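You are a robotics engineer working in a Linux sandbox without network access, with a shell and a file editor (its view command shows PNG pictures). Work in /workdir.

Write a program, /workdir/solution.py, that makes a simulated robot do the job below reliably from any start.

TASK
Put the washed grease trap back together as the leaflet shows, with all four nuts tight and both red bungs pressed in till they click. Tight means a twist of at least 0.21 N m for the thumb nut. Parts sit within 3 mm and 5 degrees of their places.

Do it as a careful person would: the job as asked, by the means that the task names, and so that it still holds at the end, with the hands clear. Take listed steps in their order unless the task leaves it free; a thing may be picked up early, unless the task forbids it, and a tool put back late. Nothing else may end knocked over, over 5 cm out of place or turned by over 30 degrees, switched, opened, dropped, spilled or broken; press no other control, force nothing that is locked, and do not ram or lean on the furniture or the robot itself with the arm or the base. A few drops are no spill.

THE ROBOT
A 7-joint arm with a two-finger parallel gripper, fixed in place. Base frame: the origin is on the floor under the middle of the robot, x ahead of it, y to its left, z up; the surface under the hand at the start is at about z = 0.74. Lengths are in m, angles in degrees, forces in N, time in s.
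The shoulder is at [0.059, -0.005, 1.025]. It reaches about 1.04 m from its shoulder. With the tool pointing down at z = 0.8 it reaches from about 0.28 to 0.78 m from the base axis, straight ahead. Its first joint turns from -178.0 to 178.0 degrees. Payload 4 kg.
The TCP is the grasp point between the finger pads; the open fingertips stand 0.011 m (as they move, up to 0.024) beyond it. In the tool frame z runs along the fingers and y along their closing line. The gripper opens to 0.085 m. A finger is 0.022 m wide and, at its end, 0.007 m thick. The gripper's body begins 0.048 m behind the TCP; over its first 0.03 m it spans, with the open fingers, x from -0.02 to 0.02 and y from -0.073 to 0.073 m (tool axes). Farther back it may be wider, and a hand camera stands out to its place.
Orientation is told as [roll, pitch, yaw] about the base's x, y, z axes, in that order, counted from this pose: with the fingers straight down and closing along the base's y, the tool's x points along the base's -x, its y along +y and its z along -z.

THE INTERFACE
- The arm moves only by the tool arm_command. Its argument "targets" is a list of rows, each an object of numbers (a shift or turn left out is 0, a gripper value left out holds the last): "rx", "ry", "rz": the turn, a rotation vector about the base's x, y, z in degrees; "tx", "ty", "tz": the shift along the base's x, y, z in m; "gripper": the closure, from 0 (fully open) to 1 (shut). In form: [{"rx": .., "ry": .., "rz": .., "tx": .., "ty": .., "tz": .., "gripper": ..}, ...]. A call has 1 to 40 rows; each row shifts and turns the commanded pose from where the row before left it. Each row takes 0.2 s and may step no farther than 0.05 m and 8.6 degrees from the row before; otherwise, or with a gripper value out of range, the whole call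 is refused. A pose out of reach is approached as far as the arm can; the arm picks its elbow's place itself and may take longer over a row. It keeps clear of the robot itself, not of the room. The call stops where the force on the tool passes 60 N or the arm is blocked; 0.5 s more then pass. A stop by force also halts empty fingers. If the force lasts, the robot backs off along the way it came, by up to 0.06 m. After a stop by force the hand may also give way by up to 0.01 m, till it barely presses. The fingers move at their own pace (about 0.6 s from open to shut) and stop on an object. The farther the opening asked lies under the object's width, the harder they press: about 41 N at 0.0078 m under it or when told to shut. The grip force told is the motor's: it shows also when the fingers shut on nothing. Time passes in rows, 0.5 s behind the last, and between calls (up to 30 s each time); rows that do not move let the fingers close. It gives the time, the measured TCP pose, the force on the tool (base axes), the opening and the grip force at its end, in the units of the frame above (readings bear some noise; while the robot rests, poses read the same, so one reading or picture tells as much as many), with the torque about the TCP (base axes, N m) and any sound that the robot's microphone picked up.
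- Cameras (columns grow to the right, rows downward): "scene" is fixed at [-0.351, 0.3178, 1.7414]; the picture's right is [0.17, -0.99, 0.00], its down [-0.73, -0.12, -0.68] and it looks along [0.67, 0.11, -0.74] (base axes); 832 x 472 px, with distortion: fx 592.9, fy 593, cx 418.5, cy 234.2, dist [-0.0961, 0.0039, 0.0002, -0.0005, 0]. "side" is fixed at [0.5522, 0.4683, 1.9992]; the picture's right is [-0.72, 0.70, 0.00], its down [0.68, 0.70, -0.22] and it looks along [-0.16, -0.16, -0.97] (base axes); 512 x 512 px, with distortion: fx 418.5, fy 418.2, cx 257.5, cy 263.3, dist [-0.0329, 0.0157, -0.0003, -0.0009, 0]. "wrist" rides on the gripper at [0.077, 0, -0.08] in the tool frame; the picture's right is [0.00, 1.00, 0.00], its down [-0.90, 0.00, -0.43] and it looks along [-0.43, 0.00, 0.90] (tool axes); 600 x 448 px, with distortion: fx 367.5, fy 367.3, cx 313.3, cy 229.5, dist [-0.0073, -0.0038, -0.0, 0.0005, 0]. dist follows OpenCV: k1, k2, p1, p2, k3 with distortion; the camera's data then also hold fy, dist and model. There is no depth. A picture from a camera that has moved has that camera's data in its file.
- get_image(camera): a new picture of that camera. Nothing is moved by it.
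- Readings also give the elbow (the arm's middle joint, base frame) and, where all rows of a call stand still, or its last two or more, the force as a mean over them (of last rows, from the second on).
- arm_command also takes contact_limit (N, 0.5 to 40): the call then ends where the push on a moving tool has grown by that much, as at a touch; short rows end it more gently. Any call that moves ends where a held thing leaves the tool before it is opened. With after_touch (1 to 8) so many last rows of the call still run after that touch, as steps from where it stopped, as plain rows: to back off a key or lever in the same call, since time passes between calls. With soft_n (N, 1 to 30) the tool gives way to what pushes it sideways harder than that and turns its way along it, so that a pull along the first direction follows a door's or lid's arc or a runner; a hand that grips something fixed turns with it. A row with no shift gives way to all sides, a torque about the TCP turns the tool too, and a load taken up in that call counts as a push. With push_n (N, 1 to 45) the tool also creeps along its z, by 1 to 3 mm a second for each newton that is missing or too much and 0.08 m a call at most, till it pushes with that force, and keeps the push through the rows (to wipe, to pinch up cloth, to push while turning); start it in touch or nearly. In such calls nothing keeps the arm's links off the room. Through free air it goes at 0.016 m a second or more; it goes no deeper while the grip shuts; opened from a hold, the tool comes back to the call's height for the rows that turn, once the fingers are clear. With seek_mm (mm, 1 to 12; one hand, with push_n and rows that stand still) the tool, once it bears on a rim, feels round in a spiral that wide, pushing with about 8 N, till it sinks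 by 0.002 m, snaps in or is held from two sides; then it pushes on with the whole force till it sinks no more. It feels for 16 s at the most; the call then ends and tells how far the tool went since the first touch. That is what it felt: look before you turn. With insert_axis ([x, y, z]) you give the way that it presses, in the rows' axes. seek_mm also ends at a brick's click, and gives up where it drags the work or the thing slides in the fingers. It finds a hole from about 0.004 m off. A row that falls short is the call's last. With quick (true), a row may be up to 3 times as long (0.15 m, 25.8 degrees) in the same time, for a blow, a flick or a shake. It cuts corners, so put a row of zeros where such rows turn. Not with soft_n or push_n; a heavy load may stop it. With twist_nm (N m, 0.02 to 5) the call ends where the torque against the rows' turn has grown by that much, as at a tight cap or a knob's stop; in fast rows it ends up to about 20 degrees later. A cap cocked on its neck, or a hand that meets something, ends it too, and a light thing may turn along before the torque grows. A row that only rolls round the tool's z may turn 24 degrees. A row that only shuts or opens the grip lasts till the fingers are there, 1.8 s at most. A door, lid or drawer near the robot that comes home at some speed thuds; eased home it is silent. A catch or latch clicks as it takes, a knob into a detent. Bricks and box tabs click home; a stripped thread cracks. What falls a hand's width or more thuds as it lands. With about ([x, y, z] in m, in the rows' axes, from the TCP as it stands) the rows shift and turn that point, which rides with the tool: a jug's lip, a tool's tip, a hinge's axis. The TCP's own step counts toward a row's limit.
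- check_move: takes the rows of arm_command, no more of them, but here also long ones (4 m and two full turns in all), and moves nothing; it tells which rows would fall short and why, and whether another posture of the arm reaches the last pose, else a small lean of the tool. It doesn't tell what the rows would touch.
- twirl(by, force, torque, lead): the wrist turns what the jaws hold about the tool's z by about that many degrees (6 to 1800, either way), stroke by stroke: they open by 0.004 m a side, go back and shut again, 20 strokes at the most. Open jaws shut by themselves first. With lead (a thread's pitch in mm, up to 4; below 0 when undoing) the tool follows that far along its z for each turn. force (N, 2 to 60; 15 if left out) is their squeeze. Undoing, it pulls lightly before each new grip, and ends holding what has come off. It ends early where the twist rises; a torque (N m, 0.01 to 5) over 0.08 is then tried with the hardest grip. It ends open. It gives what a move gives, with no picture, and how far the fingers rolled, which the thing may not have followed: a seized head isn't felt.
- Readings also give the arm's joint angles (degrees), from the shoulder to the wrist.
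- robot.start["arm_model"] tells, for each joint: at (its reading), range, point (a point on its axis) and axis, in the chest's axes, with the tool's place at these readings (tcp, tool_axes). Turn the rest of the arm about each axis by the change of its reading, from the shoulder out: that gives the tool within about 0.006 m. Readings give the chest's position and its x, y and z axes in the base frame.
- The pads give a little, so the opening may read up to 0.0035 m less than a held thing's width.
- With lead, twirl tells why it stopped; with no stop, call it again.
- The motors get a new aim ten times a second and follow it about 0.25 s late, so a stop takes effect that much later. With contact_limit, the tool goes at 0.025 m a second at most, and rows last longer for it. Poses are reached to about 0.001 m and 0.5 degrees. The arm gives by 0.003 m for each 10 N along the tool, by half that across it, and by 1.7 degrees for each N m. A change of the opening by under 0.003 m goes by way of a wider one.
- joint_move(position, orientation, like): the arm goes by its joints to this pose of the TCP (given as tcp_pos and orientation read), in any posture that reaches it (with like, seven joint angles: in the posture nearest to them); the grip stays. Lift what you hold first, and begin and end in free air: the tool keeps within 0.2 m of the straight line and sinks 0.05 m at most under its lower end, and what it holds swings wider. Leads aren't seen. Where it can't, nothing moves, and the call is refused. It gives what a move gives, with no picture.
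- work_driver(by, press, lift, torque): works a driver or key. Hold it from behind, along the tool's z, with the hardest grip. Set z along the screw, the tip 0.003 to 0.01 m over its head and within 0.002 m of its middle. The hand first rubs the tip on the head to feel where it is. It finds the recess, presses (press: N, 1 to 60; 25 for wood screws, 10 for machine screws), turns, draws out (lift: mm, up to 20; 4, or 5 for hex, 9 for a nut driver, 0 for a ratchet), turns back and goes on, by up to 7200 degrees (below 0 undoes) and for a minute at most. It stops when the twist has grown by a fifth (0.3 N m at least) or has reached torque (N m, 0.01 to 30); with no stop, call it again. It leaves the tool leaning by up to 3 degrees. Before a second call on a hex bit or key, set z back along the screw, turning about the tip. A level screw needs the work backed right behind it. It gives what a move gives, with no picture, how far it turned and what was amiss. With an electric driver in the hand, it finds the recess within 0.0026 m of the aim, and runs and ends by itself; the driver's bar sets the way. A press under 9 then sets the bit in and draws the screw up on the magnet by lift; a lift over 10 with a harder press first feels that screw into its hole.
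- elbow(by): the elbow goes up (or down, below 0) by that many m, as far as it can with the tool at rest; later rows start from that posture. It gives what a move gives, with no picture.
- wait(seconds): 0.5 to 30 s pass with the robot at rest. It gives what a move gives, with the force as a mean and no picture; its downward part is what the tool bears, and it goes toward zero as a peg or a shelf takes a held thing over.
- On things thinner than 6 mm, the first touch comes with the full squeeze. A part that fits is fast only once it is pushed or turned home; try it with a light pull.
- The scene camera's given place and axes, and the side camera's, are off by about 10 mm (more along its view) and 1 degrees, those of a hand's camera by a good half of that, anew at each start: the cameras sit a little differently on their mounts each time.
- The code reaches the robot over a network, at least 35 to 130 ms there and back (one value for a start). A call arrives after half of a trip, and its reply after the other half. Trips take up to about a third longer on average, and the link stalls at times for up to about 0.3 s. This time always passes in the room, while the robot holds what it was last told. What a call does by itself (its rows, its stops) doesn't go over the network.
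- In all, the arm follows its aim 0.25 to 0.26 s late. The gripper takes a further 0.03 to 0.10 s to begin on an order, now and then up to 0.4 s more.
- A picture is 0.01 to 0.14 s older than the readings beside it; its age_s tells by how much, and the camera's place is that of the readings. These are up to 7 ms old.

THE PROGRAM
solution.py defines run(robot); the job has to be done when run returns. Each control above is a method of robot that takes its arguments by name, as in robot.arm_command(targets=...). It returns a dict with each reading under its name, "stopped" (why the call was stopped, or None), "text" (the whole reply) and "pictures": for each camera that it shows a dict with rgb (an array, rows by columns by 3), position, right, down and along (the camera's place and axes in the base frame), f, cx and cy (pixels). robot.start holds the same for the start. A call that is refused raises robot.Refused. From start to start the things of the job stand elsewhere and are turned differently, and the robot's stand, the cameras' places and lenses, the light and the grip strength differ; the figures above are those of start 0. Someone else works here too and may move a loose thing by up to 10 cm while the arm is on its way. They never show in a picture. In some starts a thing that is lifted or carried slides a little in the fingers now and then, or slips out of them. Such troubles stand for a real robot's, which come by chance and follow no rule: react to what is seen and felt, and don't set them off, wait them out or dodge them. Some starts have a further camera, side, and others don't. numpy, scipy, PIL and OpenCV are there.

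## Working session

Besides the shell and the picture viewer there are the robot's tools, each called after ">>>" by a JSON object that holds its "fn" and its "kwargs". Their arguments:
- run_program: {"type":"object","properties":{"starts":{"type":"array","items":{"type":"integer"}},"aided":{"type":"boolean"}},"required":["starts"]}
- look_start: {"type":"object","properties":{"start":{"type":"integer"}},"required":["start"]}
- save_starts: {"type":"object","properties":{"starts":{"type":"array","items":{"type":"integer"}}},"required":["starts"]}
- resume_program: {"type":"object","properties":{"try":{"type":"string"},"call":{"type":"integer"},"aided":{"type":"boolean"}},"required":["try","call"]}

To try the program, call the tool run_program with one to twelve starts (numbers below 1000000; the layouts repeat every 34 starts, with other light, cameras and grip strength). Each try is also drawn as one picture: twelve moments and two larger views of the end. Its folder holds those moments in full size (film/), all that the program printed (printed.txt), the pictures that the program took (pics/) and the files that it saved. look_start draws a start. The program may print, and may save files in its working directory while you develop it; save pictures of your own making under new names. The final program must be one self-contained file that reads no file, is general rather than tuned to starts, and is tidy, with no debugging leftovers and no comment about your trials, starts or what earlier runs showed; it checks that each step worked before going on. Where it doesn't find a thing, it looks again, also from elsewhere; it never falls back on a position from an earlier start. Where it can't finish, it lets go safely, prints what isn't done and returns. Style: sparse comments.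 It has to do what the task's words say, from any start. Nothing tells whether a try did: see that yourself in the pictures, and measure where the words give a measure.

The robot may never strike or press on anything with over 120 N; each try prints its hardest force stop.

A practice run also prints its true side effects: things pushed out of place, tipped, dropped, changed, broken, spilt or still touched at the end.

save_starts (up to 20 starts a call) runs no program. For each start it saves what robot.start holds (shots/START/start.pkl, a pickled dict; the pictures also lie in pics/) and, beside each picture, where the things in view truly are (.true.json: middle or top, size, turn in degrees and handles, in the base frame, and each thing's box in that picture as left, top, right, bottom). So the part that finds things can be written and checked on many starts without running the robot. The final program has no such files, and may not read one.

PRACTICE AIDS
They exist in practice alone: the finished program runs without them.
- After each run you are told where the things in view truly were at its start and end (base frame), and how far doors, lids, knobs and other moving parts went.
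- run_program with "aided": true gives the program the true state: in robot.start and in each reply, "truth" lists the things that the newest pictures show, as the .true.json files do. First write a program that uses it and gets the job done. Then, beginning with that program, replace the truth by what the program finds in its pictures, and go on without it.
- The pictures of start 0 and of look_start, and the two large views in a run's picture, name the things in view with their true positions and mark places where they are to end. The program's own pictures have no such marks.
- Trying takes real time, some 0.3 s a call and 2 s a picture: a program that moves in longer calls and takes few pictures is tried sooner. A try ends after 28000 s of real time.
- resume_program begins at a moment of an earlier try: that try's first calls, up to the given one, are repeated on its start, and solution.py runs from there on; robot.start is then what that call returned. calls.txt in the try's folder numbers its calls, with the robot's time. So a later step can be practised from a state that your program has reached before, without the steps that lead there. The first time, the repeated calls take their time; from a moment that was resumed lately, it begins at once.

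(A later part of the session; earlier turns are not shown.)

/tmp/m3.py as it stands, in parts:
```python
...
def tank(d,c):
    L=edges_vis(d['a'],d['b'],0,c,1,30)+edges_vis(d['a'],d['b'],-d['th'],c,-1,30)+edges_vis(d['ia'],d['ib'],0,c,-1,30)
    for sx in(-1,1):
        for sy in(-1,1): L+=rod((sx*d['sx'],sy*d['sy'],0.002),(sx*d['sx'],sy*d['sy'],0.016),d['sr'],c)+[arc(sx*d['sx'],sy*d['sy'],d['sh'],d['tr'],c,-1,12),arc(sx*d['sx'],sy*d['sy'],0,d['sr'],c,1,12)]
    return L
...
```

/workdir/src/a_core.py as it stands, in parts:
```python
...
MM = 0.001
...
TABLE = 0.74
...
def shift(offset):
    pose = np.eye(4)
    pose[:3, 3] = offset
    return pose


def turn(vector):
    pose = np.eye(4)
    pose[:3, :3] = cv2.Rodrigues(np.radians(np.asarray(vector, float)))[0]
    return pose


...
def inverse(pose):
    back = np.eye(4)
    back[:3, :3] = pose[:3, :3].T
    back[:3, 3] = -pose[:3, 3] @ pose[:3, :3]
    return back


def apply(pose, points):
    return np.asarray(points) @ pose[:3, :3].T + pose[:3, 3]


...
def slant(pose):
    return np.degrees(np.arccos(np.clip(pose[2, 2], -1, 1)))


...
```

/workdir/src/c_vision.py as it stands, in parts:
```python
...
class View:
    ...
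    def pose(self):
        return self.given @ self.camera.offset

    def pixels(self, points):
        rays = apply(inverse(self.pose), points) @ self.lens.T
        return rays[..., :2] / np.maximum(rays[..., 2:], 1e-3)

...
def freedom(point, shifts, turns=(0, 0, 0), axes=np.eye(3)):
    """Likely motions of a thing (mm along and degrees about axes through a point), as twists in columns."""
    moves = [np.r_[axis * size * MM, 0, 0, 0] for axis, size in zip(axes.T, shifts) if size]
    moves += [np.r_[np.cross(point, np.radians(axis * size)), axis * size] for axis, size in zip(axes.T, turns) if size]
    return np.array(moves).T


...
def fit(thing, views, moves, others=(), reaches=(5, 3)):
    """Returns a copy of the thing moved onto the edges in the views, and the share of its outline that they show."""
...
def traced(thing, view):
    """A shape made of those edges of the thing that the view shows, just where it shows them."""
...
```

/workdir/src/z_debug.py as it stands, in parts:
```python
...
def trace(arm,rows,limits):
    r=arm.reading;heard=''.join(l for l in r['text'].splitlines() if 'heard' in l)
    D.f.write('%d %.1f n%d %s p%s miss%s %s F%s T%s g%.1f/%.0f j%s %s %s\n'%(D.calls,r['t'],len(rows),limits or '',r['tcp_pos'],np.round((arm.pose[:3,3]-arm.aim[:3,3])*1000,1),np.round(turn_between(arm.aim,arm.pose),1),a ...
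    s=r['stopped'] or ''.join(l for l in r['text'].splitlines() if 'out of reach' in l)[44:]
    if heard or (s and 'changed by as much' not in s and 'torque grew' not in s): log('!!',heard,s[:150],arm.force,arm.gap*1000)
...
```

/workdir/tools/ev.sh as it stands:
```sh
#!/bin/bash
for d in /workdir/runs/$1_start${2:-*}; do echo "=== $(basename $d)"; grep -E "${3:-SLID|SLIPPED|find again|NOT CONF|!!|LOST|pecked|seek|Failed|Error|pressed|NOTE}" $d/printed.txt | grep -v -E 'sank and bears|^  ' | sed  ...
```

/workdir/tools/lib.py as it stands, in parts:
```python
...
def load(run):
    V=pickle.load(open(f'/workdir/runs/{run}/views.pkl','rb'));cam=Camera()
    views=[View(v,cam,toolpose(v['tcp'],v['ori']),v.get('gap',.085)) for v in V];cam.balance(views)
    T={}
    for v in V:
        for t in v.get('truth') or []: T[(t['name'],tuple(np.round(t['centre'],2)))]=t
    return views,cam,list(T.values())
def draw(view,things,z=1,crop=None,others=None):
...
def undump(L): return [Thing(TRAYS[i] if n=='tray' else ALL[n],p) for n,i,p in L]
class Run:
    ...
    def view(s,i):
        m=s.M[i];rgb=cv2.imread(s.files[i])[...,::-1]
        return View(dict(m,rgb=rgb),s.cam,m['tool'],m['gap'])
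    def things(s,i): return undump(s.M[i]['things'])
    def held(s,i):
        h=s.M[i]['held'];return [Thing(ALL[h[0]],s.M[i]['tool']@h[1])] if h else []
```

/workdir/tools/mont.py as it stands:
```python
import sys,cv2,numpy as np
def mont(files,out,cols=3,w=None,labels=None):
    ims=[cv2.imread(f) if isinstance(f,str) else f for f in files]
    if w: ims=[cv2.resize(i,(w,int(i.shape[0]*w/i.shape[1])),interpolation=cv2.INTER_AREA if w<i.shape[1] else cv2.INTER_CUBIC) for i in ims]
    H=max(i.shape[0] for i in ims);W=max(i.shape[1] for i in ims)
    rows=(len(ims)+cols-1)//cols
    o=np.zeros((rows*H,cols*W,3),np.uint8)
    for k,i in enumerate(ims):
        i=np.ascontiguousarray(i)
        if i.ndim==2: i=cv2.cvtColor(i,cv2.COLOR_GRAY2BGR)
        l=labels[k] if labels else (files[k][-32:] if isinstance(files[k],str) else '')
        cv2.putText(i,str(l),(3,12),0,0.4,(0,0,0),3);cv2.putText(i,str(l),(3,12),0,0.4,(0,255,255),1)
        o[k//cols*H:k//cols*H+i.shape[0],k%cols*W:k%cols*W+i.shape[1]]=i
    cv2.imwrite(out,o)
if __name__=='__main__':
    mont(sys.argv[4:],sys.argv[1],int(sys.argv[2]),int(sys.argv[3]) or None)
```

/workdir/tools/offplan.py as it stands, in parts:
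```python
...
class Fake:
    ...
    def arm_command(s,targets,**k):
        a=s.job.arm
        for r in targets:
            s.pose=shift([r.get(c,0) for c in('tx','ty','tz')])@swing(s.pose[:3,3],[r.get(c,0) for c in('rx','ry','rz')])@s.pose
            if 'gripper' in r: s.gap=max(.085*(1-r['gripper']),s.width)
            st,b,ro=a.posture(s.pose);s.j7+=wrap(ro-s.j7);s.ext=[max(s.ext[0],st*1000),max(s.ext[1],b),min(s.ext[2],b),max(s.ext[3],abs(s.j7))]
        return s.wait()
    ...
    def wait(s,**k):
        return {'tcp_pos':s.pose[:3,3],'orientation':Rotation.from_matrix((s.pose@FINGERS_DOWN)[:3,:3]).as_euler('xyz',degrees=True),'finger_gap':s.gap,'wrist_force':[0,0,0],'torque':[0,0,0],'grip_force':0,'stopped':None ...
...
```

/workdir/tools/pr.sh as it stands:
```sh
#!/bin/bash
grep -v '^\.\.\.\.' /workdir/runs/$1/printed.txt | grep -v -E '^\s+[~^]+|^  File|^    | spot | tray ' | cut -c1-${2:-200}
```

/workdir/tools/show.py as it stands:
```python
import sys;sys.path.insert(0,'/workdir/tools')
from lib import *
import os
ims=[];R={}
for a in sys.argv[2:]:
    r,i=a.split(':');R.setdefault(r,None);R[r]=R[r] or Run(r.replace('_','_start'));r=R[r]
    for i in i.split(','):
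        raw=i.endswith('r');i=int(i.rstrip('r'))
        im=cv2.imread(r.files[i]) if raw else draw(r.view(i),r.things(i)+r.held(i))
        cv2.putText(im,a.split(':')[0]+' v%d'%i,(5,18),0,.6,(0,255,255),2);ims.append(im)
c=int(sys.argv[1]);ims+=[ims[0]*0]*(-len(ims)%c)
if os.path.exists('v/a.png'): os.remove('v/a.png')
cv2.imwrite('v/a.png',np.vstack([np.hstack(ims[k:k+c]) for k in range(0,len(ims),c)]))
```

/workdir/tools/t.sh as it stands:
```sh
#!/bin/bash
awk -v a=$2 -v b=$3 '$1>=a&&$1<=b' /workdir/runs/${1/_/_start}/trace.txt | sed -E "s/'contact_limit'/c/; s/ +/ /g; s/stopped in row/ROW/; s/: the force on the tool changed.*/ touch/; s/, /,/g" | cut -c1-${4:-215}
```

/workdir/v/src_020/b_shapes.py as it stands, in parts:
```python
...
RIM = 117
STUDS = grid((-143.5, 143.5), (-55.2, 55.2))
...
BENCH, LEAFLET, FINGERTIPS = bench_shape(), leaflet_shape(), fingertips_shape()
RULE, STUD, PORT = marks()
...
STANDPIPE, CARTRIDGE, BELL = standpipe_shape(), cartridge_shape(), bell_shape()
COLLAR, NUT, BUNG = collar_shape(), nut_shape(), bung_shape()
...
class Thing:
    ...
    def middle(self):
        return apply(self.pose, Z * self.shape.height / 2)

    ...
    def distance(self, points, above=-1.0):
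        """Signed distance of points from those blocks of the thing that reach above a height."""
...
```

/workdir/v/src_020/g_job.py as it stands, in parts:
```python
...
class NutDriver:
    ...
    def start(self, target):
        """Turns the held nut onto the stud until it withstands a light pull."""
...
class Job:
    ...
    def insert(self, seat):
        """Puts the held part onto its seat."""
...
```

```bash
cd /workdir; cat > /tmp/wedge.py <<'E'
import sys;sys.path.insert(0,'/workdir/tools')
from lib import *
for s in range(34):
    T=undump(pickle.load(open(f'v/w{s}.pkl','rb')))
    o=[]
    for t in T:
        if t.shape in (COLLAR,NUT,BUNG,BELL,STANDPIPE,CARTRIDGE):
            r=t.shape.solids[:,3].max()
            for u in T:
                if u is t or u.shape is BENCH: continue
                d=u.distance(np.r_[t.middle[:2],TABLE+.009],TABLE+.006)-r
                if d<0.0005: o.append('%s/%s %.1f (%.3f,%.3f)'%(t.shape.name,u.shape.name,d*1000,*t.middle[:2]))
    print(s,len(T),o)
E
python3 /tmp/wedge.py; python3 - <<'E'
import json,glob
for f in glob.glob('/workdir/shots/33/pics/*.true.json')[:1]:
    d=json.load(open(f)); 
    for t in (d if isinstance(d,list) else d['things']):
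        if 'collar' in t['name']: print(t)
E
```

```text
0 24 ['nut/tray -0.3 (0.317,0.135)']
1 24 ['nut/tray -1.1 (0.272,-0.042)']
2 24 ['bung/tray 0.1 (0.278,0.479)', 'nut/tray -0.3 (0.410,0.334)']
3 24 []
4 24 ['nut/tray -0.6 (0.100,0.354)']
5 25 []
6 24 []
7 24 ['bung/tray -0.6 (0.245,0.277)']
8 24 []
9 24 ['collar/tray 0.3 (0.269,0.422)']
10 24 ['bung/tray -0.4 (0.190,0.576)']
11 23 ['bung/tray 0.1 (0.072,-0.306)', 'bung/tray -0.6 (0.031,-0.350)', 'nut/tray 0.1 (0.157,-0.398)']
12 24 ['cartridge/tray 0.1 (0.502,0.135)']
13 24 ['bung/tray -2.4 (0.263,0.259)']
14 24 []
15 24 []
16 24 ['bung/tray -1.0 (0.542,-0.091)']
17 24 []
18 24 ['bung/tray -1.1 (0.311,0.383)']
19 24 []
20 24 ['bung/tray -0.6 (0.492,0.070)']
21 24 ['nut/tray -1.1 (0.305,0.219)', 'collar/tray -0.6 (0.393,0.310)']
22 24 []
23 24 []
24 24 ['standpipe/tray -0.5 (0.777,-0.007)', 'bung/tray 0.1 (0.288,0.342)', 'collar/tray -0.0 (0.256,0.383)']
25 24 ['nut/tray -1.7 (0.326,0.269)']
26 24 []
27 24 []
28 24 ['collar/tray -1.4 (0.162,0.299)']
29 24 ['nut/tray -0.2 (0.369,-0.120)', 'collar/tray -0.5 (0.374,-0.059)']
30 24 ['collar/tray -0.1 (0.229,0.298)']
31 24 ['collar/tray -0.6 (0.180,0.280)']
32 24 ['standpipe/tray -0.6 (0.413,0.109)', 'bung/tray -1.0 (0.192,0.347)']
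33 24 ['bung/tray -1.8 (0.377,0.356)', 'collar/tray -8.4 (0.282,0.303)']
{'name': 'nylon collar', 'centre': [0.282, 0.302, 0.749], 'size': [0.018, 0.018, 0.009], 'yaw': -45.0, 'tilt': 0, 'foot_top_z': [0.745, 0.754], 'box': [256, 280, 270, 294]}
{'name': 'nylon collar', 'centre': [0.263, 0.405, 0.748], 'size': [0.018, 0.018, 0.009], 'yaw': 180.0, 'tilt': 0, 'foot_top_z': [0.744, 0.753], 'box': [335, 266, 349, 281]}
{'name': 'nylon collar', 'centre': [0.146, 0.37, 0.744], 'size': [0.018, 0.018, 0.009], 'yaw': 149.0, 'tilt': 0, 'foot_top_z': [0.74, 0.749], 'box': [307, 178, 323, 195]}
{'name': 'nylon collar', 'centre': [0.44, 0.103, 0.744], 'size': [0.018, 0.018, 0.009], 'yaw': 143.0, 'tilt': 0, 'foot_top_z': [0.74, 0.749]}
```

```bash
cd /workdir; cat > /tmp/b.py <<'E'
import sys;sys.path.insert(0,'/workdir/tools')
from lib import *
r=Run('021_start31');h=r.held(53)[0];tr=traced(h,r.view(53));print(len(tr.edges))
ims=[]
for i in (53,54):
    v=r.view(i);t=Thing(tr,v.tool@r.M[53]['held'][1])
    im=draw(v,[t],z=2.5)[200:1000,350:1150];ims.append(im)
cv2.imwrite('v/a.png',np.hstack(ims))
E
python3 /tmp/b.py
```

```text
35
```

View /workdir/v/a.png

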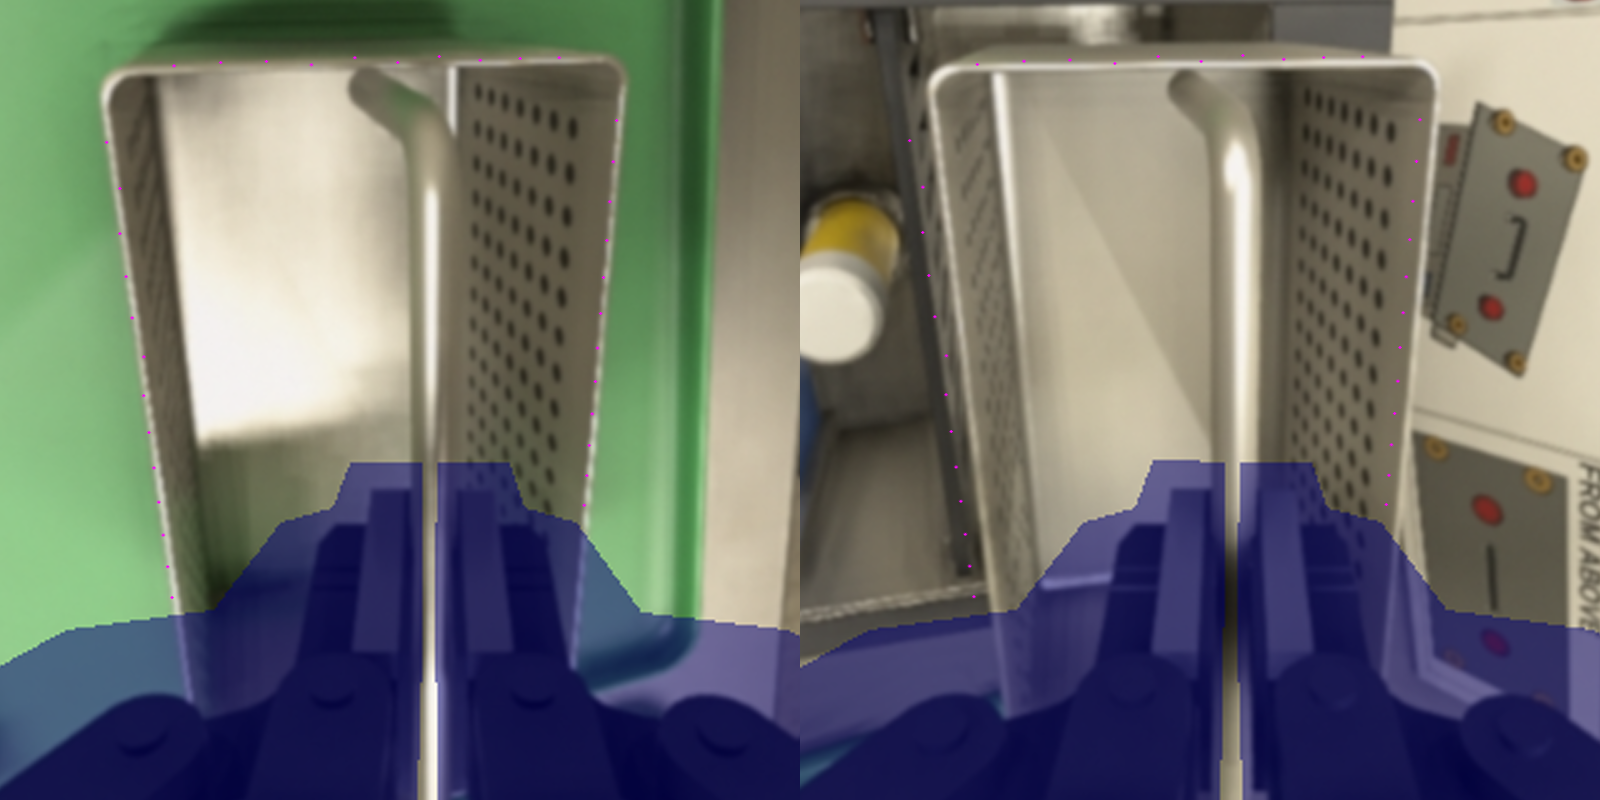

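```bash
cd /workdir; cat > /tmp/b.py <<'E'
import sys;sys.path.insert(0,'/workdir/tools')
from lib import *
r=Run('021_start9');h=r.held(64)[0];tank=r.things(64)[0]
V=[r.view(i) for i in (65,66,67,68)]
def rep(t,s):
    P=apply(inverse(tank.pose)@t.pose,np.c_[STUDS,np.zeros(4)]*MM)/MM-np.c_[STUDS,np.full(4,RIM)]
    print(np.round(P,1).tolist(),round(slant(t.pose),1),s)
h.pose=h.pose@turn(Z*180*(h.pose[:3,0]@tank.pose[:3,0]<0))
rep(h,0)
t,s=fit(h,V,freedom(h.place,(3,3,3),(2,2,2)),(),(8,4,3));rep(t,s)
for i in (61,62,63,64):
    h=r.held(i)[0];h.pose=h.pose@turn(Z*180*(h.pose[:3,0]@tank.pose[:3,0]<0));rep(h,i)
for x,y in STUDS:
    m=Thing(STUD,tank.pose@shift((x*MM,y*MM,0)));seen,s=fit(m,V,freedom(m.place,(2,2,0)),(),(5,3));print(apply(inverse(tank.pose),seen.place)/MM-(x,y,0),s)
ims=[]
for i in (66,68):
  v=r.view(i)
  for x,y in STUDS:
    p=v.pixels(apply(tank.pose,np.array([x,y,RIM+15])*MM)).astype(int)
    im=cv2.getRectSubPix(cv2.imread(r.files[i]),(50,50),(float(p[0]),float(p[1])));ims.append(cv2.resize(im,None,fx=7,fy=7,interpolation=cv2.INTER_CUBIC))
cv2.imwrite('v/a.png',np.vstack([np.hstack(ims[:4]),np.hstack(ims[4:])]))
E
python3 /tmp/b.py; for d in runs/02[01]_*; do echo $d $(sed -n '/===== lid/,/===== collar/p' $d/printed.txt | grep -E "caught|pecked|seated" | cut -d' ' -f4-12 | tr '\n' ';' | cut -c1-150); done
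```

```text
[[1.3, 0.6, 0.0], [0.7, 0.6, 0.7], [0.6, 2.2, 19.6], [-0.0, 2.2, 20.3]] 3.9 0
[[1.2, 0.4, 0.8], [0.5, 0.4, 0.7], [0.5, 2.1, 20.1], [-0.1, 2.1, 20.0]] 3.8 0.8371587318521483
[[-1.0, 0.9, 8.5], [-0.9, 0.9, 8.6], [-1.0, 0.6, 9.7], [-0.9, 0.6, 9.8]] 0.2 61
[[-0.3, 1.1, 5.2], [-0.5, 1.1, 5.5], [-0.4, 1.7, 13.9], [-0.6, 1.7, 14.2]] 1.8 62
[[0.3, 0.1, 2.9], [-0.3, 0.1, 2.8], [0.0, 1.7, 16.6], [-0.6, 1.7, 16.5]] 2.7 63
[[1.3, 0.6, 0.0], [0.7, 0.6, 0.7], [0.6, 2.2, 19.6], [-0.0, 2.2, 20.3]] 3.9 64
[ 0.273 -0.388  0.   ] 0.7425587054507635
[ 0.371 -0.356  0.   ] 0.691191934468591
[-0.645 -0.708  0.   ] 0.39950054625396536
[-0.733 -0.217  0.   ] 0.3044444844127128
runs/020_start10 caught at 18.6 [0.2 -0.2 -2.9] <err -1.0 -1.1;pecked in [0.559 -1.06 0.000] [0.000 0.000 -0.000];caught at 14 [1.1 -0.9 -1.3] <err -0.4 -1.8;pecked in
runs/020_start12 seated -0.523 [-0.3 -1.8 -2.8] <err -0.7 -0.5 0.7;
runs/020_start14 seated 0.189 [-0.5 0.8 -1.7] <err 0.6 -0.2 1.1;
runs/020_start15 seated 0.079 [-0.6 -0.4 -2.7] <err -0.2 -0.1 1.0;
runs/020_start16 seated 0.413 [0.2 0.8 -2.9] <err -0.5 -0.6 1.2;
runs/020_start17 seated 0.854 [0.2 0.1 -1.3] <err -0.3 -0.7 1.5;
runs/020_start19 seated 0.148 [-0.1 -0.5 0.000] <err 0.3 -0.4 0.8;
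runs/020_start24 seated 0.636 [0.2 -0.6 -3.9] <err -0.4 -0.4 1.7;
runs/020_start29 seated 0.922 [-0.1 -0.1 -0.6] <err -0.3 0.7 1.6;
runs/020_start6
runs/020_start7 seated -0.265 [-1.1 0.1 -2] <err 0.3 -0.4 0.8;
runs/020_start9 seated 0.274 [-0.1 -0.7 -4.2] <err 0.5 0.4 1.2;
runs/021_start20 caught at 18.7 [0.2 0.3 -4.2] <err -0.8 -0.8;pecked in [0.000 0.000 0.000] [0.000 0.000 -0.000];seated 0.020 [-1.1 -0.4 -2.1] <err -0.2 -1.1 0.9;
runs/021_start21 seated 0.491 [-0.1 0.3 -2.9] <err -0.3 0.4 1.5;
runs/021_start23 seated 0.313 [-0.2 -0.2 -2.1] <err 0.6 -0.5 0.8;
runs/021_start25 seated 0.46 [-1.3 0.7 -1.6] <err -0.7 0.2 1.2;
runs/021_start27 seated 0.315 [0.1 0.3 -2.4] <err -0.4 -0.5 1.5;
runs/021_start28 seated 0.073 [-0.3 0.1 -2.4] <err 0.5 -0.3 1.1;
runs/021_start30 seated 0.459 [-0.6 -0.4 -3.6] <err 0.2 -0.3 1.2;
runs/021_start31
runs/021_start32 seated 0.169 [1.3 0.1 -1.8] <err 0.2 -0.2 0.9;
runs/021_start33 seated -0.809 [-0.7 0.9 -2.3] <err 0.6 0.3 -0.0;
runs/021_start6 caught at 18.2 [-1.6 -0.5 -4.1] <err -1.0 -0.9;pecked in [-1.18 -0.203 0.000] [0.000 0.000 0.000];seated 0.356 [-1 -1.2 1.1] <err -1.7 -0.9 1.4;
runs/021_start9 caught at 10.1 [-1.4 0.6 -5.4] <err -0.2 -0.6;caught at 10.1 [-0.9 -0.7 -3.4] <err -0.3 -0.3;caught at 10.1 [-1.2 1.3 -3.5] <err -0.5 -0.3;caught at 1
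```

View /workdir/v/a.png

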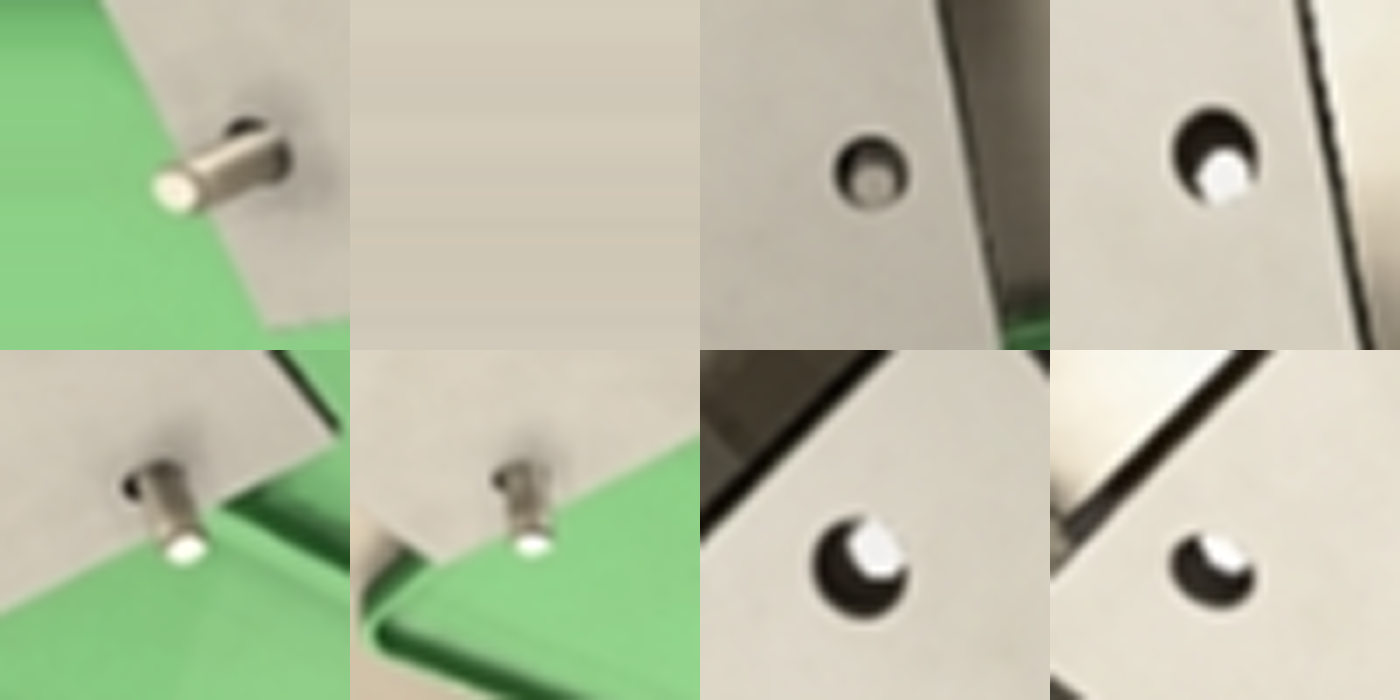

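```bash
cd /workdir; cp -r src v/src_021; grep -n -E "^ *29[0-6]" runs/021_start33/calls.txt | cut -c1-150; cat > solution.py <<'E'
import numpy as np
def run(robot):
    def rep(tag,r):
        c=[t for t in r.get('truth') or [] if 'collar' in t['name'] and abs(t['centre'][0]-.282)<.04 and abs(t['centre'][1]-.3)<.04]
        print(tag,r['t'],r['tcp_pos'],r.get('mean force'),r['torque'],r['finger_gap'],[(t['centre'],t['tilt']) for t in c],(r['stopped'] or '')[:40])
    def go(rows,**k):
        r=robot.arm_command(targets=rows+[{}]*3,**k);rep('go',r);return r
    go([{'tz':.006}])
    for i in range(3): rep('w',robot.wait(seconds=4))
    go([{'tz':.006}])
    for i in range(3): rep('w',robot.wait(seconds=4))
    a=np.radians(robot.start['orientation'][2]) if 'orientation' in robot.start else np.radians(robot.wait(seconds=.5)['orientation'][2])
    y=np.array([-np.sin(a),np.cos(a)])
    def rock(d): return {'rx':y[0]*d,'ry':y[1]*d}
    for i in range(4):
        go([rock(5),rock(5),rock(-5),rock(-5),rock(-5),rock(-5),rock(5),rock(5)],about=[0,0,-.02])
    go([{'tz':.006}])
    robot.get_image(camera='wrist')
E
```

```text
290:290 472.3 s get_image
291:291 473.6 s arm_command
292:292 474.6 s arm_command
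293:293 474.7 s get_image
294:294 475.8 s arm_command
295:295 477.4 s arm_command
296:296 478.5 s arm_command
```

>>> {"fn": "resume_program", "kwargs": {"try": "021_start33", "call": 293, "aided": true}}

```text
start 33: the program ran to its end; ended at 518 s after 14 calls; force stops 0; side effects: none; picture: runs/022_start33/film.png
truly, at the start (base frame, m): grease trap tank middle [0.427, 0.496, 0.808], turned -42.0 degrees; strainer basket middle [0.546, 0.218, 0.794], turned 45.0 degrees; slotted black baffle middle [0.636, 0.313, 0.795], turned 45.0 degrees; blue weir baffle middle [0.603, 0.279, 0.795], turned 45.0 degrees; orange outlet baffle middle [0.67, 0.347, 0.795], turned 45.0 degrees; enzyme cartridge middle [0.605, -0.002, 0.784], turned -13.0 degrees; white standpipe middle [0.695, 0.187, 0.777], turned -4.0 degrees; grey trap bell middle [0.502, 0.154, 0.777], turned -133.0 degrees; grease trap lid middle [0.198, 0.847, 0.777], turned 27.0 degrees; nylon collar middle [0.282, 0.302, 0.749], turned -45.0 degrees; nylon collar middle [0.263, 0.405, 0.748], turned 180.0 degrees; nylon collar middle [0.146, 0.37, 0.744], turned 149.0 degrees; nylon collar middle [0.44, 0.103, 0.744], turned 143.0 degrees; thumb nut middle [0.297, 0.343, 0.751], turned 45.0 degrees; thumb nut middle [0.272, 0.46, 0.751], turned 112.0 degrees; thumb nut middle [0.165, 0.457, 0.751], turned 107.0 degrees
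truly, at the end (base frame, m): grease trap tank middle [0.427, 0.496, 0.808], turned -42.0 degrees; strainer basket middle [0.362, 0.558, 0.797], turned 137.0 degrees; slotted black baffle middle [0.394, 0.528, 0.798], turned 138.0 degrees; blue weir baffle middle [0.431, 0.494, 0.798], turned 138.0 degrees; orange outlet baffle middle [0.465, 0.463, 0.798], turned 138.0 degrees; enzyme cartridge middle [0.412, 0.511, 0.791], turned 20.0 degrees; white standpipe middle [0.494, 0.435, 0.78], turned -22.0 degrees; grey trap bell middle [0.494, 0.436, 0.812], turned 169.0 degrees; grease trap lid middle [0.426, 0.496, 0.878], turned 138.0 degrees; nylon collar middle [0.281, 0.303, 0.75], turned -45.0 degrees; nylon collar middle [0.359, 0.633, 0.864], turned 162.0 degrees; nylon collar middle [0.496, 0.359, 0.864], turned 142.0 degrees; nylon collar middle [0.284, 0.553, 0.864], turned 146.0 degrees; thumb nut middle [0.28, 0.397, 0.751], turned 45.0 degrees; thumb nut middle [0.27, 0.46, 0.751], turned 112.0 degrees; thumb nut middle [0.165, 0.457, 0.751], turned 107.0 degrees
go 476.1 [0.2841, 0.2991, 0.7758] [0.36, -0.58, -2.46] [0.03, -0.01, -0.11] 0.0177 [([0.282, 0.303, 0.754], 2)] 
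w 480.8 [0.2841, 0.2992, 0.776] [-0.01, -0.58, -1.85] [0.12, -0.13, -0.08] 0.0177 [([0.282, 0.303, 0.752], 2)] 
w 485.4 [0.284, 0.2991, 0.7764] [0.04, -0.8, -0.17] [0.02, -0.05, -0.12] 0.0172 [([0.282, 0.303, 0.75], 0)] 
w 490.0 [0.284, 0.2991, 0.7764] [0.14, -0.32, 0.48] [0.01, -0.02, -0.11] 0.017 [([0.282, 0.303, 0.75], 0)] 
go 491.1 [0.2845, 0.3002, 0.783] [0.27, -0.05, 1.87] [0.01, 0.02, -0.02] 0.0092 [([0.281, 0.303, 0.75], 0)] stopped in row 3: the held thing left th
w 495.8 [0.2845, 0.3003, 0.783] [-0.08, 0.04, -0.03] [0.02, 0.04, -0.05] 0.0092 [([0.281, 0.303, 0.75], 0)] 
w 500.4 [0.2845, 0.3003, 0.783] [-0.02, 0.02, -0.06] [0.01, -0.01, 0.02] 0.0092 [([0.281, 0.303, 0.75], 0)] 
w 505.0 [0.2845, 0.3003, 0.783] [-0.11, -0.03, 0.0] [-0.01, 0.01, 0.0] 0.0092 [([0.281, 0.303, 0.75], 0)] 
go 507.8 [0.2854, 0.3004, 0.784] [0.08, 0.15, 0.09] [0.01, 0.0, 0.01] 0.0092 [([0.281, 0.303, 0.75], 0)] 
go 510.7 [0.2844, 0.2999, 0.7832] [-0.23, 0.06, 0.05] [-0.01, 0.0, 0.01] 0.0092 [([0.281, 0.303, 0.75], 0)] 
go 513.5 [0.2844, 0.301, 0.7828] [-0.32, -0.16, -0.01] [-0.02, 0.02, 0.02] 0.0092 [([0.281, 0.303, 0.75], 0)] 
go 516.3 [0.2844, 0.3004, 0.7832] [-0.15, -0.02, 0.25] [-0.02, 0.0, 0.03] 0.0092 [([0.281, 0.303, 0.75], 0)] 
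go 517.8 [0.2848, 0.2998, 0.7888] [-0.07, -0.13, 0.12] [-0.03, -0.03, 0.01] 0.0092 [([0.281, 0.303, 0.75], 0)]
```

```bash
cd /workdir; bash tools/t.sh 020_7 99 104 170; bash tools/t.sh 020_7 208 211 170;  bash tools/t.sh 020_7 251 256 170; grep -l "left the tool" runs/*/trace.txt; python3 - <<'E'
import re,glob,collections
import numpy as np
D=collections.defaultdict(list)
for f in glob.glob('/workdir/runs/02[01]*/trace.txt'):
    for l in open(f):
        if "'contact_limit': 9" in l and ' n1 ' in l:
            F=[float(x) for x in re.search(r' F\[(.*?)\]',l).group(1).split()];g=float(re.search(r' g([\d.]+)/',l).group(1))
            D[min((4,5.7,9.5,15.7,17.6,25,27.6,31.4),key=lambda w:abs(w-g))].append(F[2])
for k in sorted(D): print(k,len(D[k]),np.round(np.percentile(D[k],[0,3,50,97,100]),1))
E
grep -E "END|=====" runs/021_start20/printed.txt | tr '\n' ';' | cut -c1-900; bash tools/ev.sh 021 20 | head -40
```

```text
99 176.7 n1 p[0.6753,0.0309,0.8154] miss[-0.4 0.5 0.1] [-0.2 -0.3 -0.1] F[-0.06 0. -0.02] T[0.03,-0.04,0.02] g15.8/17 j[ 13 55 22 66 -20 63 14] 
101 177.9 n1 {c: 9} p[0.6762,0.0294,0.8268] miss[ 0.5 -1. -0.5] [-0.2 -0.3 -0.1] F[ 0.4 0.4 -1. ] T[0.02,0.0,-0.01] g15.8/17 j[ 13 54 22 65 -20 65 14] 
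102 179.0 n3 p[0.6755,0.0297,0.8671] miss[-0.2 -0.7 -0.2] [-0.2 -0.4 -0.1] F[ 0.1 0.1 -0.4] T[-0.01,0.0,-0.01] g15.8/17 j[ 13 51 23 62 -19 70 13] 
103 181.0 n30 p[0.6764,0.0304,1.0003] miss[ 101.9 -358.3 59.9] [-0.2 -0.2 31.9] F[-0.6 -0.2 1. ] T[-0.04,-0.03,0.03] g7.5/0 j[ 12 46 24 47 -17 89 11] ROW 7: the held thin
104 182.0 n1 p[0.6766,0.0303,0.9995] miss[ 0.2 -0.1 -0.8] [-0.1 -0. -0. ] F[-0.5 -0.23 0.11] T[-0.01,-0.01,0.02] g20.4/0 j[ 12 46 24 47 -17 89 11] 
208 362.0 n1 p[0.69,0.2332,0.8593] miss[0.1 0.2 0.3] [-0.2 0.2 0. ] F[ 0.03 -0.04 -0.09] T[0.02,-0.01,0.0] g4.2/19 j[ 41 58 36 57 -17 65 -60] 
210 363.2 n1 {c: 9} p[0.6895,0.2326,0.8724] miss[-0.4 -0.4 1.4] [-0.2 0. 0.1] F[-0.7 -0.4 1.1] T[-0.01,0.01,-0.01] g0.0/17 j[ 41 57 36 56 -17 66 -60] 
211 364.2 n1 p[0.6895,0.2326,0.8723] miss[-0.4 -0.4 1.3] [-0.2 0. 0.1] F[-0.06 0.23 0.23] T[-0.03,-0.05,0.0] g9.8/0 j[ 41 57 36 56 -17 66 -60] 
251 418.0 n1 p[0.5686,0.12,0.848] miss[ 0.1 0.1 -0.3] [ 0. -0.2 -0. ] F[-0.19 -0.38 0.11] T[0.0,-0.03,0.02] g5.6/21 j[ 32 43 32 88 -26 57 -32] 
253 419.2 n1 {c: 9} p[0.5681,0.1204,0.8613] miss[-0.4 0.5 1. ] [ 0. -0.2 -0. ] F[-0.4 -0.6 -2.1] T[-0.01,0.01,-0.02] g5.6/22 j[ 33 42 33 87 -25 58 -33] 
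254 420.4 n3 p[0.5683,0.1187,0.9014] miss[-0.2 -1.2 1.1] [ 0. -0.2 -0. ] F[-0.1 0.5 -1.8] T[0.03,0.0,0.0] g5.6/22 j[ 33 39 34 85 -23 64 -35] 
255 422.4 n29 p[0.568,0.1198,1.0019] miss[ 136.3 -376.6 28.9] [ 0.6 -0.2 -93.1] F[-0.1 -0.4 0.9] T[-0.03,-0.04,0.03] g0.1/18 j[ 34 33 37 74 -20 78 -38] ROW 7: the held th
256 423.4 n1 p[0.5679,0.1199,1.0016] miss[-0.1 0.1 -0.3] [-0.1 0.1 -0. ] F[-0.44 0.01 -0.22] T[0.0,-0.01,-0.03] g10.8/0 j[ 34 33 37 74 -20 78 -38] 
runs/016_start22/trace.txt
runs/017_start18/trace.txt
runs/020_start7/trace.txt
runs/021_start33/trace.txt
4 73 [-1.9 -1.5 -0.5  0.5  1.1]
5.7 25 [-2.9 -2.8 -2.1 -0.9 -0.6]
9.5 22 [-5.2 -5.2 -4.2 -3.3 -3.2]
15.7 25 [-1.4 -1.2 -0.4  0.2  0.5]
17.6 83 [-4.7 -2.2  0.   0.9  1.6]
25 24 [-0.8 -0.8 -0.3  0.4  0.7]
27.6 76 [-1.6 -1.3 -0.6  0.4  0.8]
31.4 66 [-1.5 -1.1 -0.2  0.5  0.9]
31 v13 77s ===== standpipe;55 v19 121s ===== cartridge;83 v25 164s ===== bell;103 v31 195s ===== orange baffle;129 v38 231s ===== blue baffle;156 v44 271s ===== black baffle;178 v50 305s ===== basket;197 v56 336s ===== lid;223 v63 371s ===== collar;242 v69 398s ===== collar;261 v75 426s ===== collar;285 v82 460s ===== collar;313 v90 501s ===== nut;401 v99 712s ===== nut;489 v108 943s ===== nut;637 v125 1431s ===== nut;736 v136 1707s ===== bung;766 v142 1752s ===== bung;793 v148 1790s END left 0 real 2.86e+03 cpu 577;
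=== 021_start20
219 v62 366s pecked in [0.000 0.000 0.000] [0.000 0.000 -0.000]
306 v89 487s SLID <err -0.9 -0.6 -1.9 t15>
309 v89 497s seek [-1.34 -1.82 4.92] [-0.38 0.37 -0.55] <err -0.7 -0.5 -1.4 t9>
399 v98 710s NOTE tight 0.235 1950
487 v107 941s NOTE tight 0.22 1920
489 v108 943s NOTE chosen DRAG 25.7 [-0.000 -22 0.000] [0.359 0.266 0.752] 0.000
499 v108 990s find again nut
504 v110 998s NOTE chosen DRAG 28 [-0.000 -22 0.000] [0.359 0.266 0.752] 0.000
514 v110 1044s find again nut
518 v112 1048s NOTE chosen DRAG 27.9 [-0.000 -22 0.000] [0.359 0.266 0.753] 0.000
528 v112 1094s find again nut
532 v114 1099s NOTE chosen DRAG 28 [-0.000 -22 0.000] [0.359 0.265 0.753] 0.000
538 v114 1140s find again nut
542 v116 1144s NOTE chosen DRAG 28 [-0.000 -22 0.000] [0.359 0.266 0.752] 0.000
552 v116 1190s find again nut
635 v124 1430s NOTE tight 0.235 1950
637 v125 1431s NOTE chosen DRAG 29.1 [0.000 22 0.000] [0.638 0.339 0.748] 0.000
647 v125 1479s find again nut
734 v135 1705s NOTE tight 0.235 1920
764 v141 1750s !! heard: snap stopped in row 2: the force on the tool changed by as much as was asked; the commanded pose now lies
764 v141 1750s pressed heard: snap [1.81 0.801 -1.88]
790 v147 1786s !! heard: snap  [-5.7 -2.5 19.6] 0.1
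790 v147 1786s pressed heard: snap [-0.534 0.254 -2.28]
```

```bash
cd /workdir; python3 tools/show.py 3 021_20:109,110,116,118,119,121; bash tools/t.sh 021_20 489 500; bash tools/pr.sh 021_start20 | awk '$1>=542 && $1<=575'; bash tools/pr.sh 021_start20 | awk '$1>=285 && $1<=313'
```

```text
490 977.4 n20 p[0.3607,0.262,0.8166] miss[ 1.5 -0.2 0.7] [-0.2 0.1 -0.1] F[-0.12 0.02 -0.38] T[0.01,0.0,-0.01] g0.1/18 j[ -1 35 -34 127 -11 12 74] 
491 979.4 n3 {c: 4} p[0.3593,0.2618,0.7899] miss[ 0.1 -0.4 -0. ] [-0.2 0.1 -0.1] F[ 0.01 -0.28 0.02] T[-0.02,-0.03,-0.01] g0.1/18 j[ 0 39 -33 128 -10 7 74] 
492 980.6 n3 {c: 4} p[0.3593,0.2618,0.79] miss[ 0.1 -0.4 0.1] [-0.2 0.1 -0.1] F[ 0.14 0.4 -0.31] T[0.01,0.01,0.01] g0.1/18 j[ 0 39 -33 128 -10 7 74] 
493 981.7 n3 {c: 4} p[0.3585,0.2625,0.7902] miss[-0.7 0.3 0.3] [ 0.2 -0.3 -0. ] F[ 0.1 -0.24 -0.25] T[-0.03,0.02,0.0] g0.1/17 j[ 0 40 -34 128 -10 6 74] 
494 982.9 n3 {c: 4} p[0.3586,0.2625,0.7902] miss[-0.6 0.3 0.3] [ 0.2 -0.3 -0. ] F[-0.11 0.34 0.24] T[0.01,0.03,-0.01] g0.1/18 j[ 0 40 -34 128 -10 6 74] 
495 984.1 n3 {c: 4} p[0.3592,0.2616,0.7892] miss[ 0. -0.6 -0.7] [-0.2 0.1 -0.1] F[0.16 0.08 0. ] T[-0.01,0.0,0.03] g0.1/18 j[ 0 40 -33 128 -10 7 74] 
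496 985.2 n2 {c: 2.5} p[0.3596,0.2617,0.7852] miss[ 0.4 -0.5 4.3] [-0.2 0.1 -0.1] F[ 0. -0.5 0.2] T[0.02,-0.01,0.0] g0.1/17 j[ 1 40 -33 128 -9 6 74] ROW 2 touch
497 986.4 n3 {'push_n': 2.5} p[0.3595,0.2618,0.7852] miss[ 0.3 -0.2 -0. ] [-0.2 0.1 -0. ] F[-0.19 -0.22 1.83] T[0.0,-0.02,-0.03] g0.1/12 j[ 0 40 -33 128 -9 6 74] 
498 988.6 n8 {'push_n': 2.5} p[0.3595,0.2417,0.7806] miss[ 0. 1.9 -4.6] [0. 0. 0.] F[-0.3 0.2 -0.4] T[-0.01,0.02,0.0] g0.1/18 j[ -3 41 -34 129 -8 6 76] 
499 990.3 n6 p[0.359,0.2432,0.8413] miss[-0.6 1.5 0.7] [0. 0. 0.] F[-0.03 -0.18 0.45] T[0.04,-0.03,-0.03] g0.1/18 j[ -7 31 -38 127 -10 17 74] 
500 993.4 n11 p[0.3947,0.217,0.9234] miss[ 1.5 -1.1 0.9] [ 0.1 0. -0.2] F[ 0.25 -0.29 0.59] T[-0.03,-0.02,0.01] g85.1/0 j[-18 33 -48 105 -1 54 95] 
542 v116 1144s NOTE chosen DRAG 28 [-0.000 -22 0.000] [0.359 0.266 0.752] 0.000
552 v116 1190s find again nut
557 v118 1197s chosen 17.3 tilt 8 [-1.46 -8.26 26.7] 45.5 [0.359 0.247 0.752] 0.000
559 v119 1228s refine nut [0.026 0.568 -0.459] 0.000 0.845 <err 0.2 0.6 0.8 t0>
561 v120 1230s refine nut [0.15 0.001 0.000] 0.000 0.77 <err 0.4 0.6 0.8 t0>
563 v121 1232s refine nut [0.043 0.033 0.000] 0.000 0.816 <err 0.4 0.7 0.8 t0>
566 v122 1235s grip 27.7 19 40 <err 0.1 0.7 0.8 t0>
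571 v123 1248s in hand [-0.065 0.103 0.003] 0.139 0.812 0.812 <err 0.5 0.1 0.7 t0>
571 v123 1248s track [0.127 -0.407] 0.954 0.69 0.568
571 v123 1248s mark [1.64 -1.48 0.000] 0.606
573 v123 1252s nut touch [1.22 1.31 6.78] 150 <err 1.0 0.7 0.6 t0>
285 v82 460s track [0.091 0.141] 0.456 0.722 0.71
285 v82 460s CHECK collar [-0.204 -0.77 0.185] 0.000 0.612 <err -0.2 -0.1 1.0 t0>
285 v82 460s ===== collar
285 v82 460s chosen 18.3 tilt 0 [-6 0.000 25.3] 35.5 [0.367 0.090 0.746] 0.000
287 v83 465s refine collar [-0.18 0.103 -0.797] 0.000 0.841 <err -0.1 -0.3 0.8 t0>
289 v84 467s refine collar [-0.037 0.036 0.000] 0.000 0.798 <err -0.1 -0.3 0.8 t0>
291 v85 469s refine collar [-0.011 0.001 0.000] 0.000 0.751 <err -0.1 -0.3 0.8 t0>
294 v86 472s grip 16.9 19.3 24 <err 0.0 -0.4 -0.2 t0>
298 v87 478s in hand [0.094 -0.021 -0.036] 0.283 0.62 0.62 <err -0.6 0.4 -0.1 t0>
298 v87 478s track [-0.123 -0.141] 0.51 0.692 0.618
298 v87 478s mark [0.343 -0.927 0.000] 0.543
304 v88 486s in hand [0.053 -0.083 0.018] 0.228 0.728 0.728 <err 0.4 -0.1 -0.3 t1>
304 v88 486s caught at 14.9 [-0.8 0.000 0.7] <err 0.4 -0.1 -0.3 t1>
306 v89 487s in hand [-1.35 -1.32 -0.331] 9.21 0.269 0.558 <err -0.1 0.2 -1.5 t15>
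306 v89 487s SLID <err -0.9 -0.6 -1.9 t15>
306 v89 487s caught at 13.4 [0.9 -1.3 -0.3] <err -0.9 -0.6 -1.9 t15>
307 v89 495s !!  stopped in row 3: it sank and bears again, or is held from two sides; the commanded pose is now the measured one [-1.32 -0.7 6.89] 16.9
309 v89 497s seek [-1.34 -1.82 4.92] [-0.38 0.37 -0.55] <err -0.7 -0.5 -1.4 t9>
310 v89 498s seated 0.078 [0.6 0.4 3.5] <err -0.2 -0.2 -2.1 t1>
313 v90 501s track [0.056 -0.206] 0.691 0.798 0.703
313 v90 501s CHECK collar [-0.26 -0.88 0.333] 0.000 0.605 <err -0.1 -0.0 1.1 t0>
313 v90 501s ===== nut
313 v90 501s chosen 7.47 tilt 0 [-0.000 0.000 25.4] 45.5 [0.406 0.135 0.752] 0.000
```

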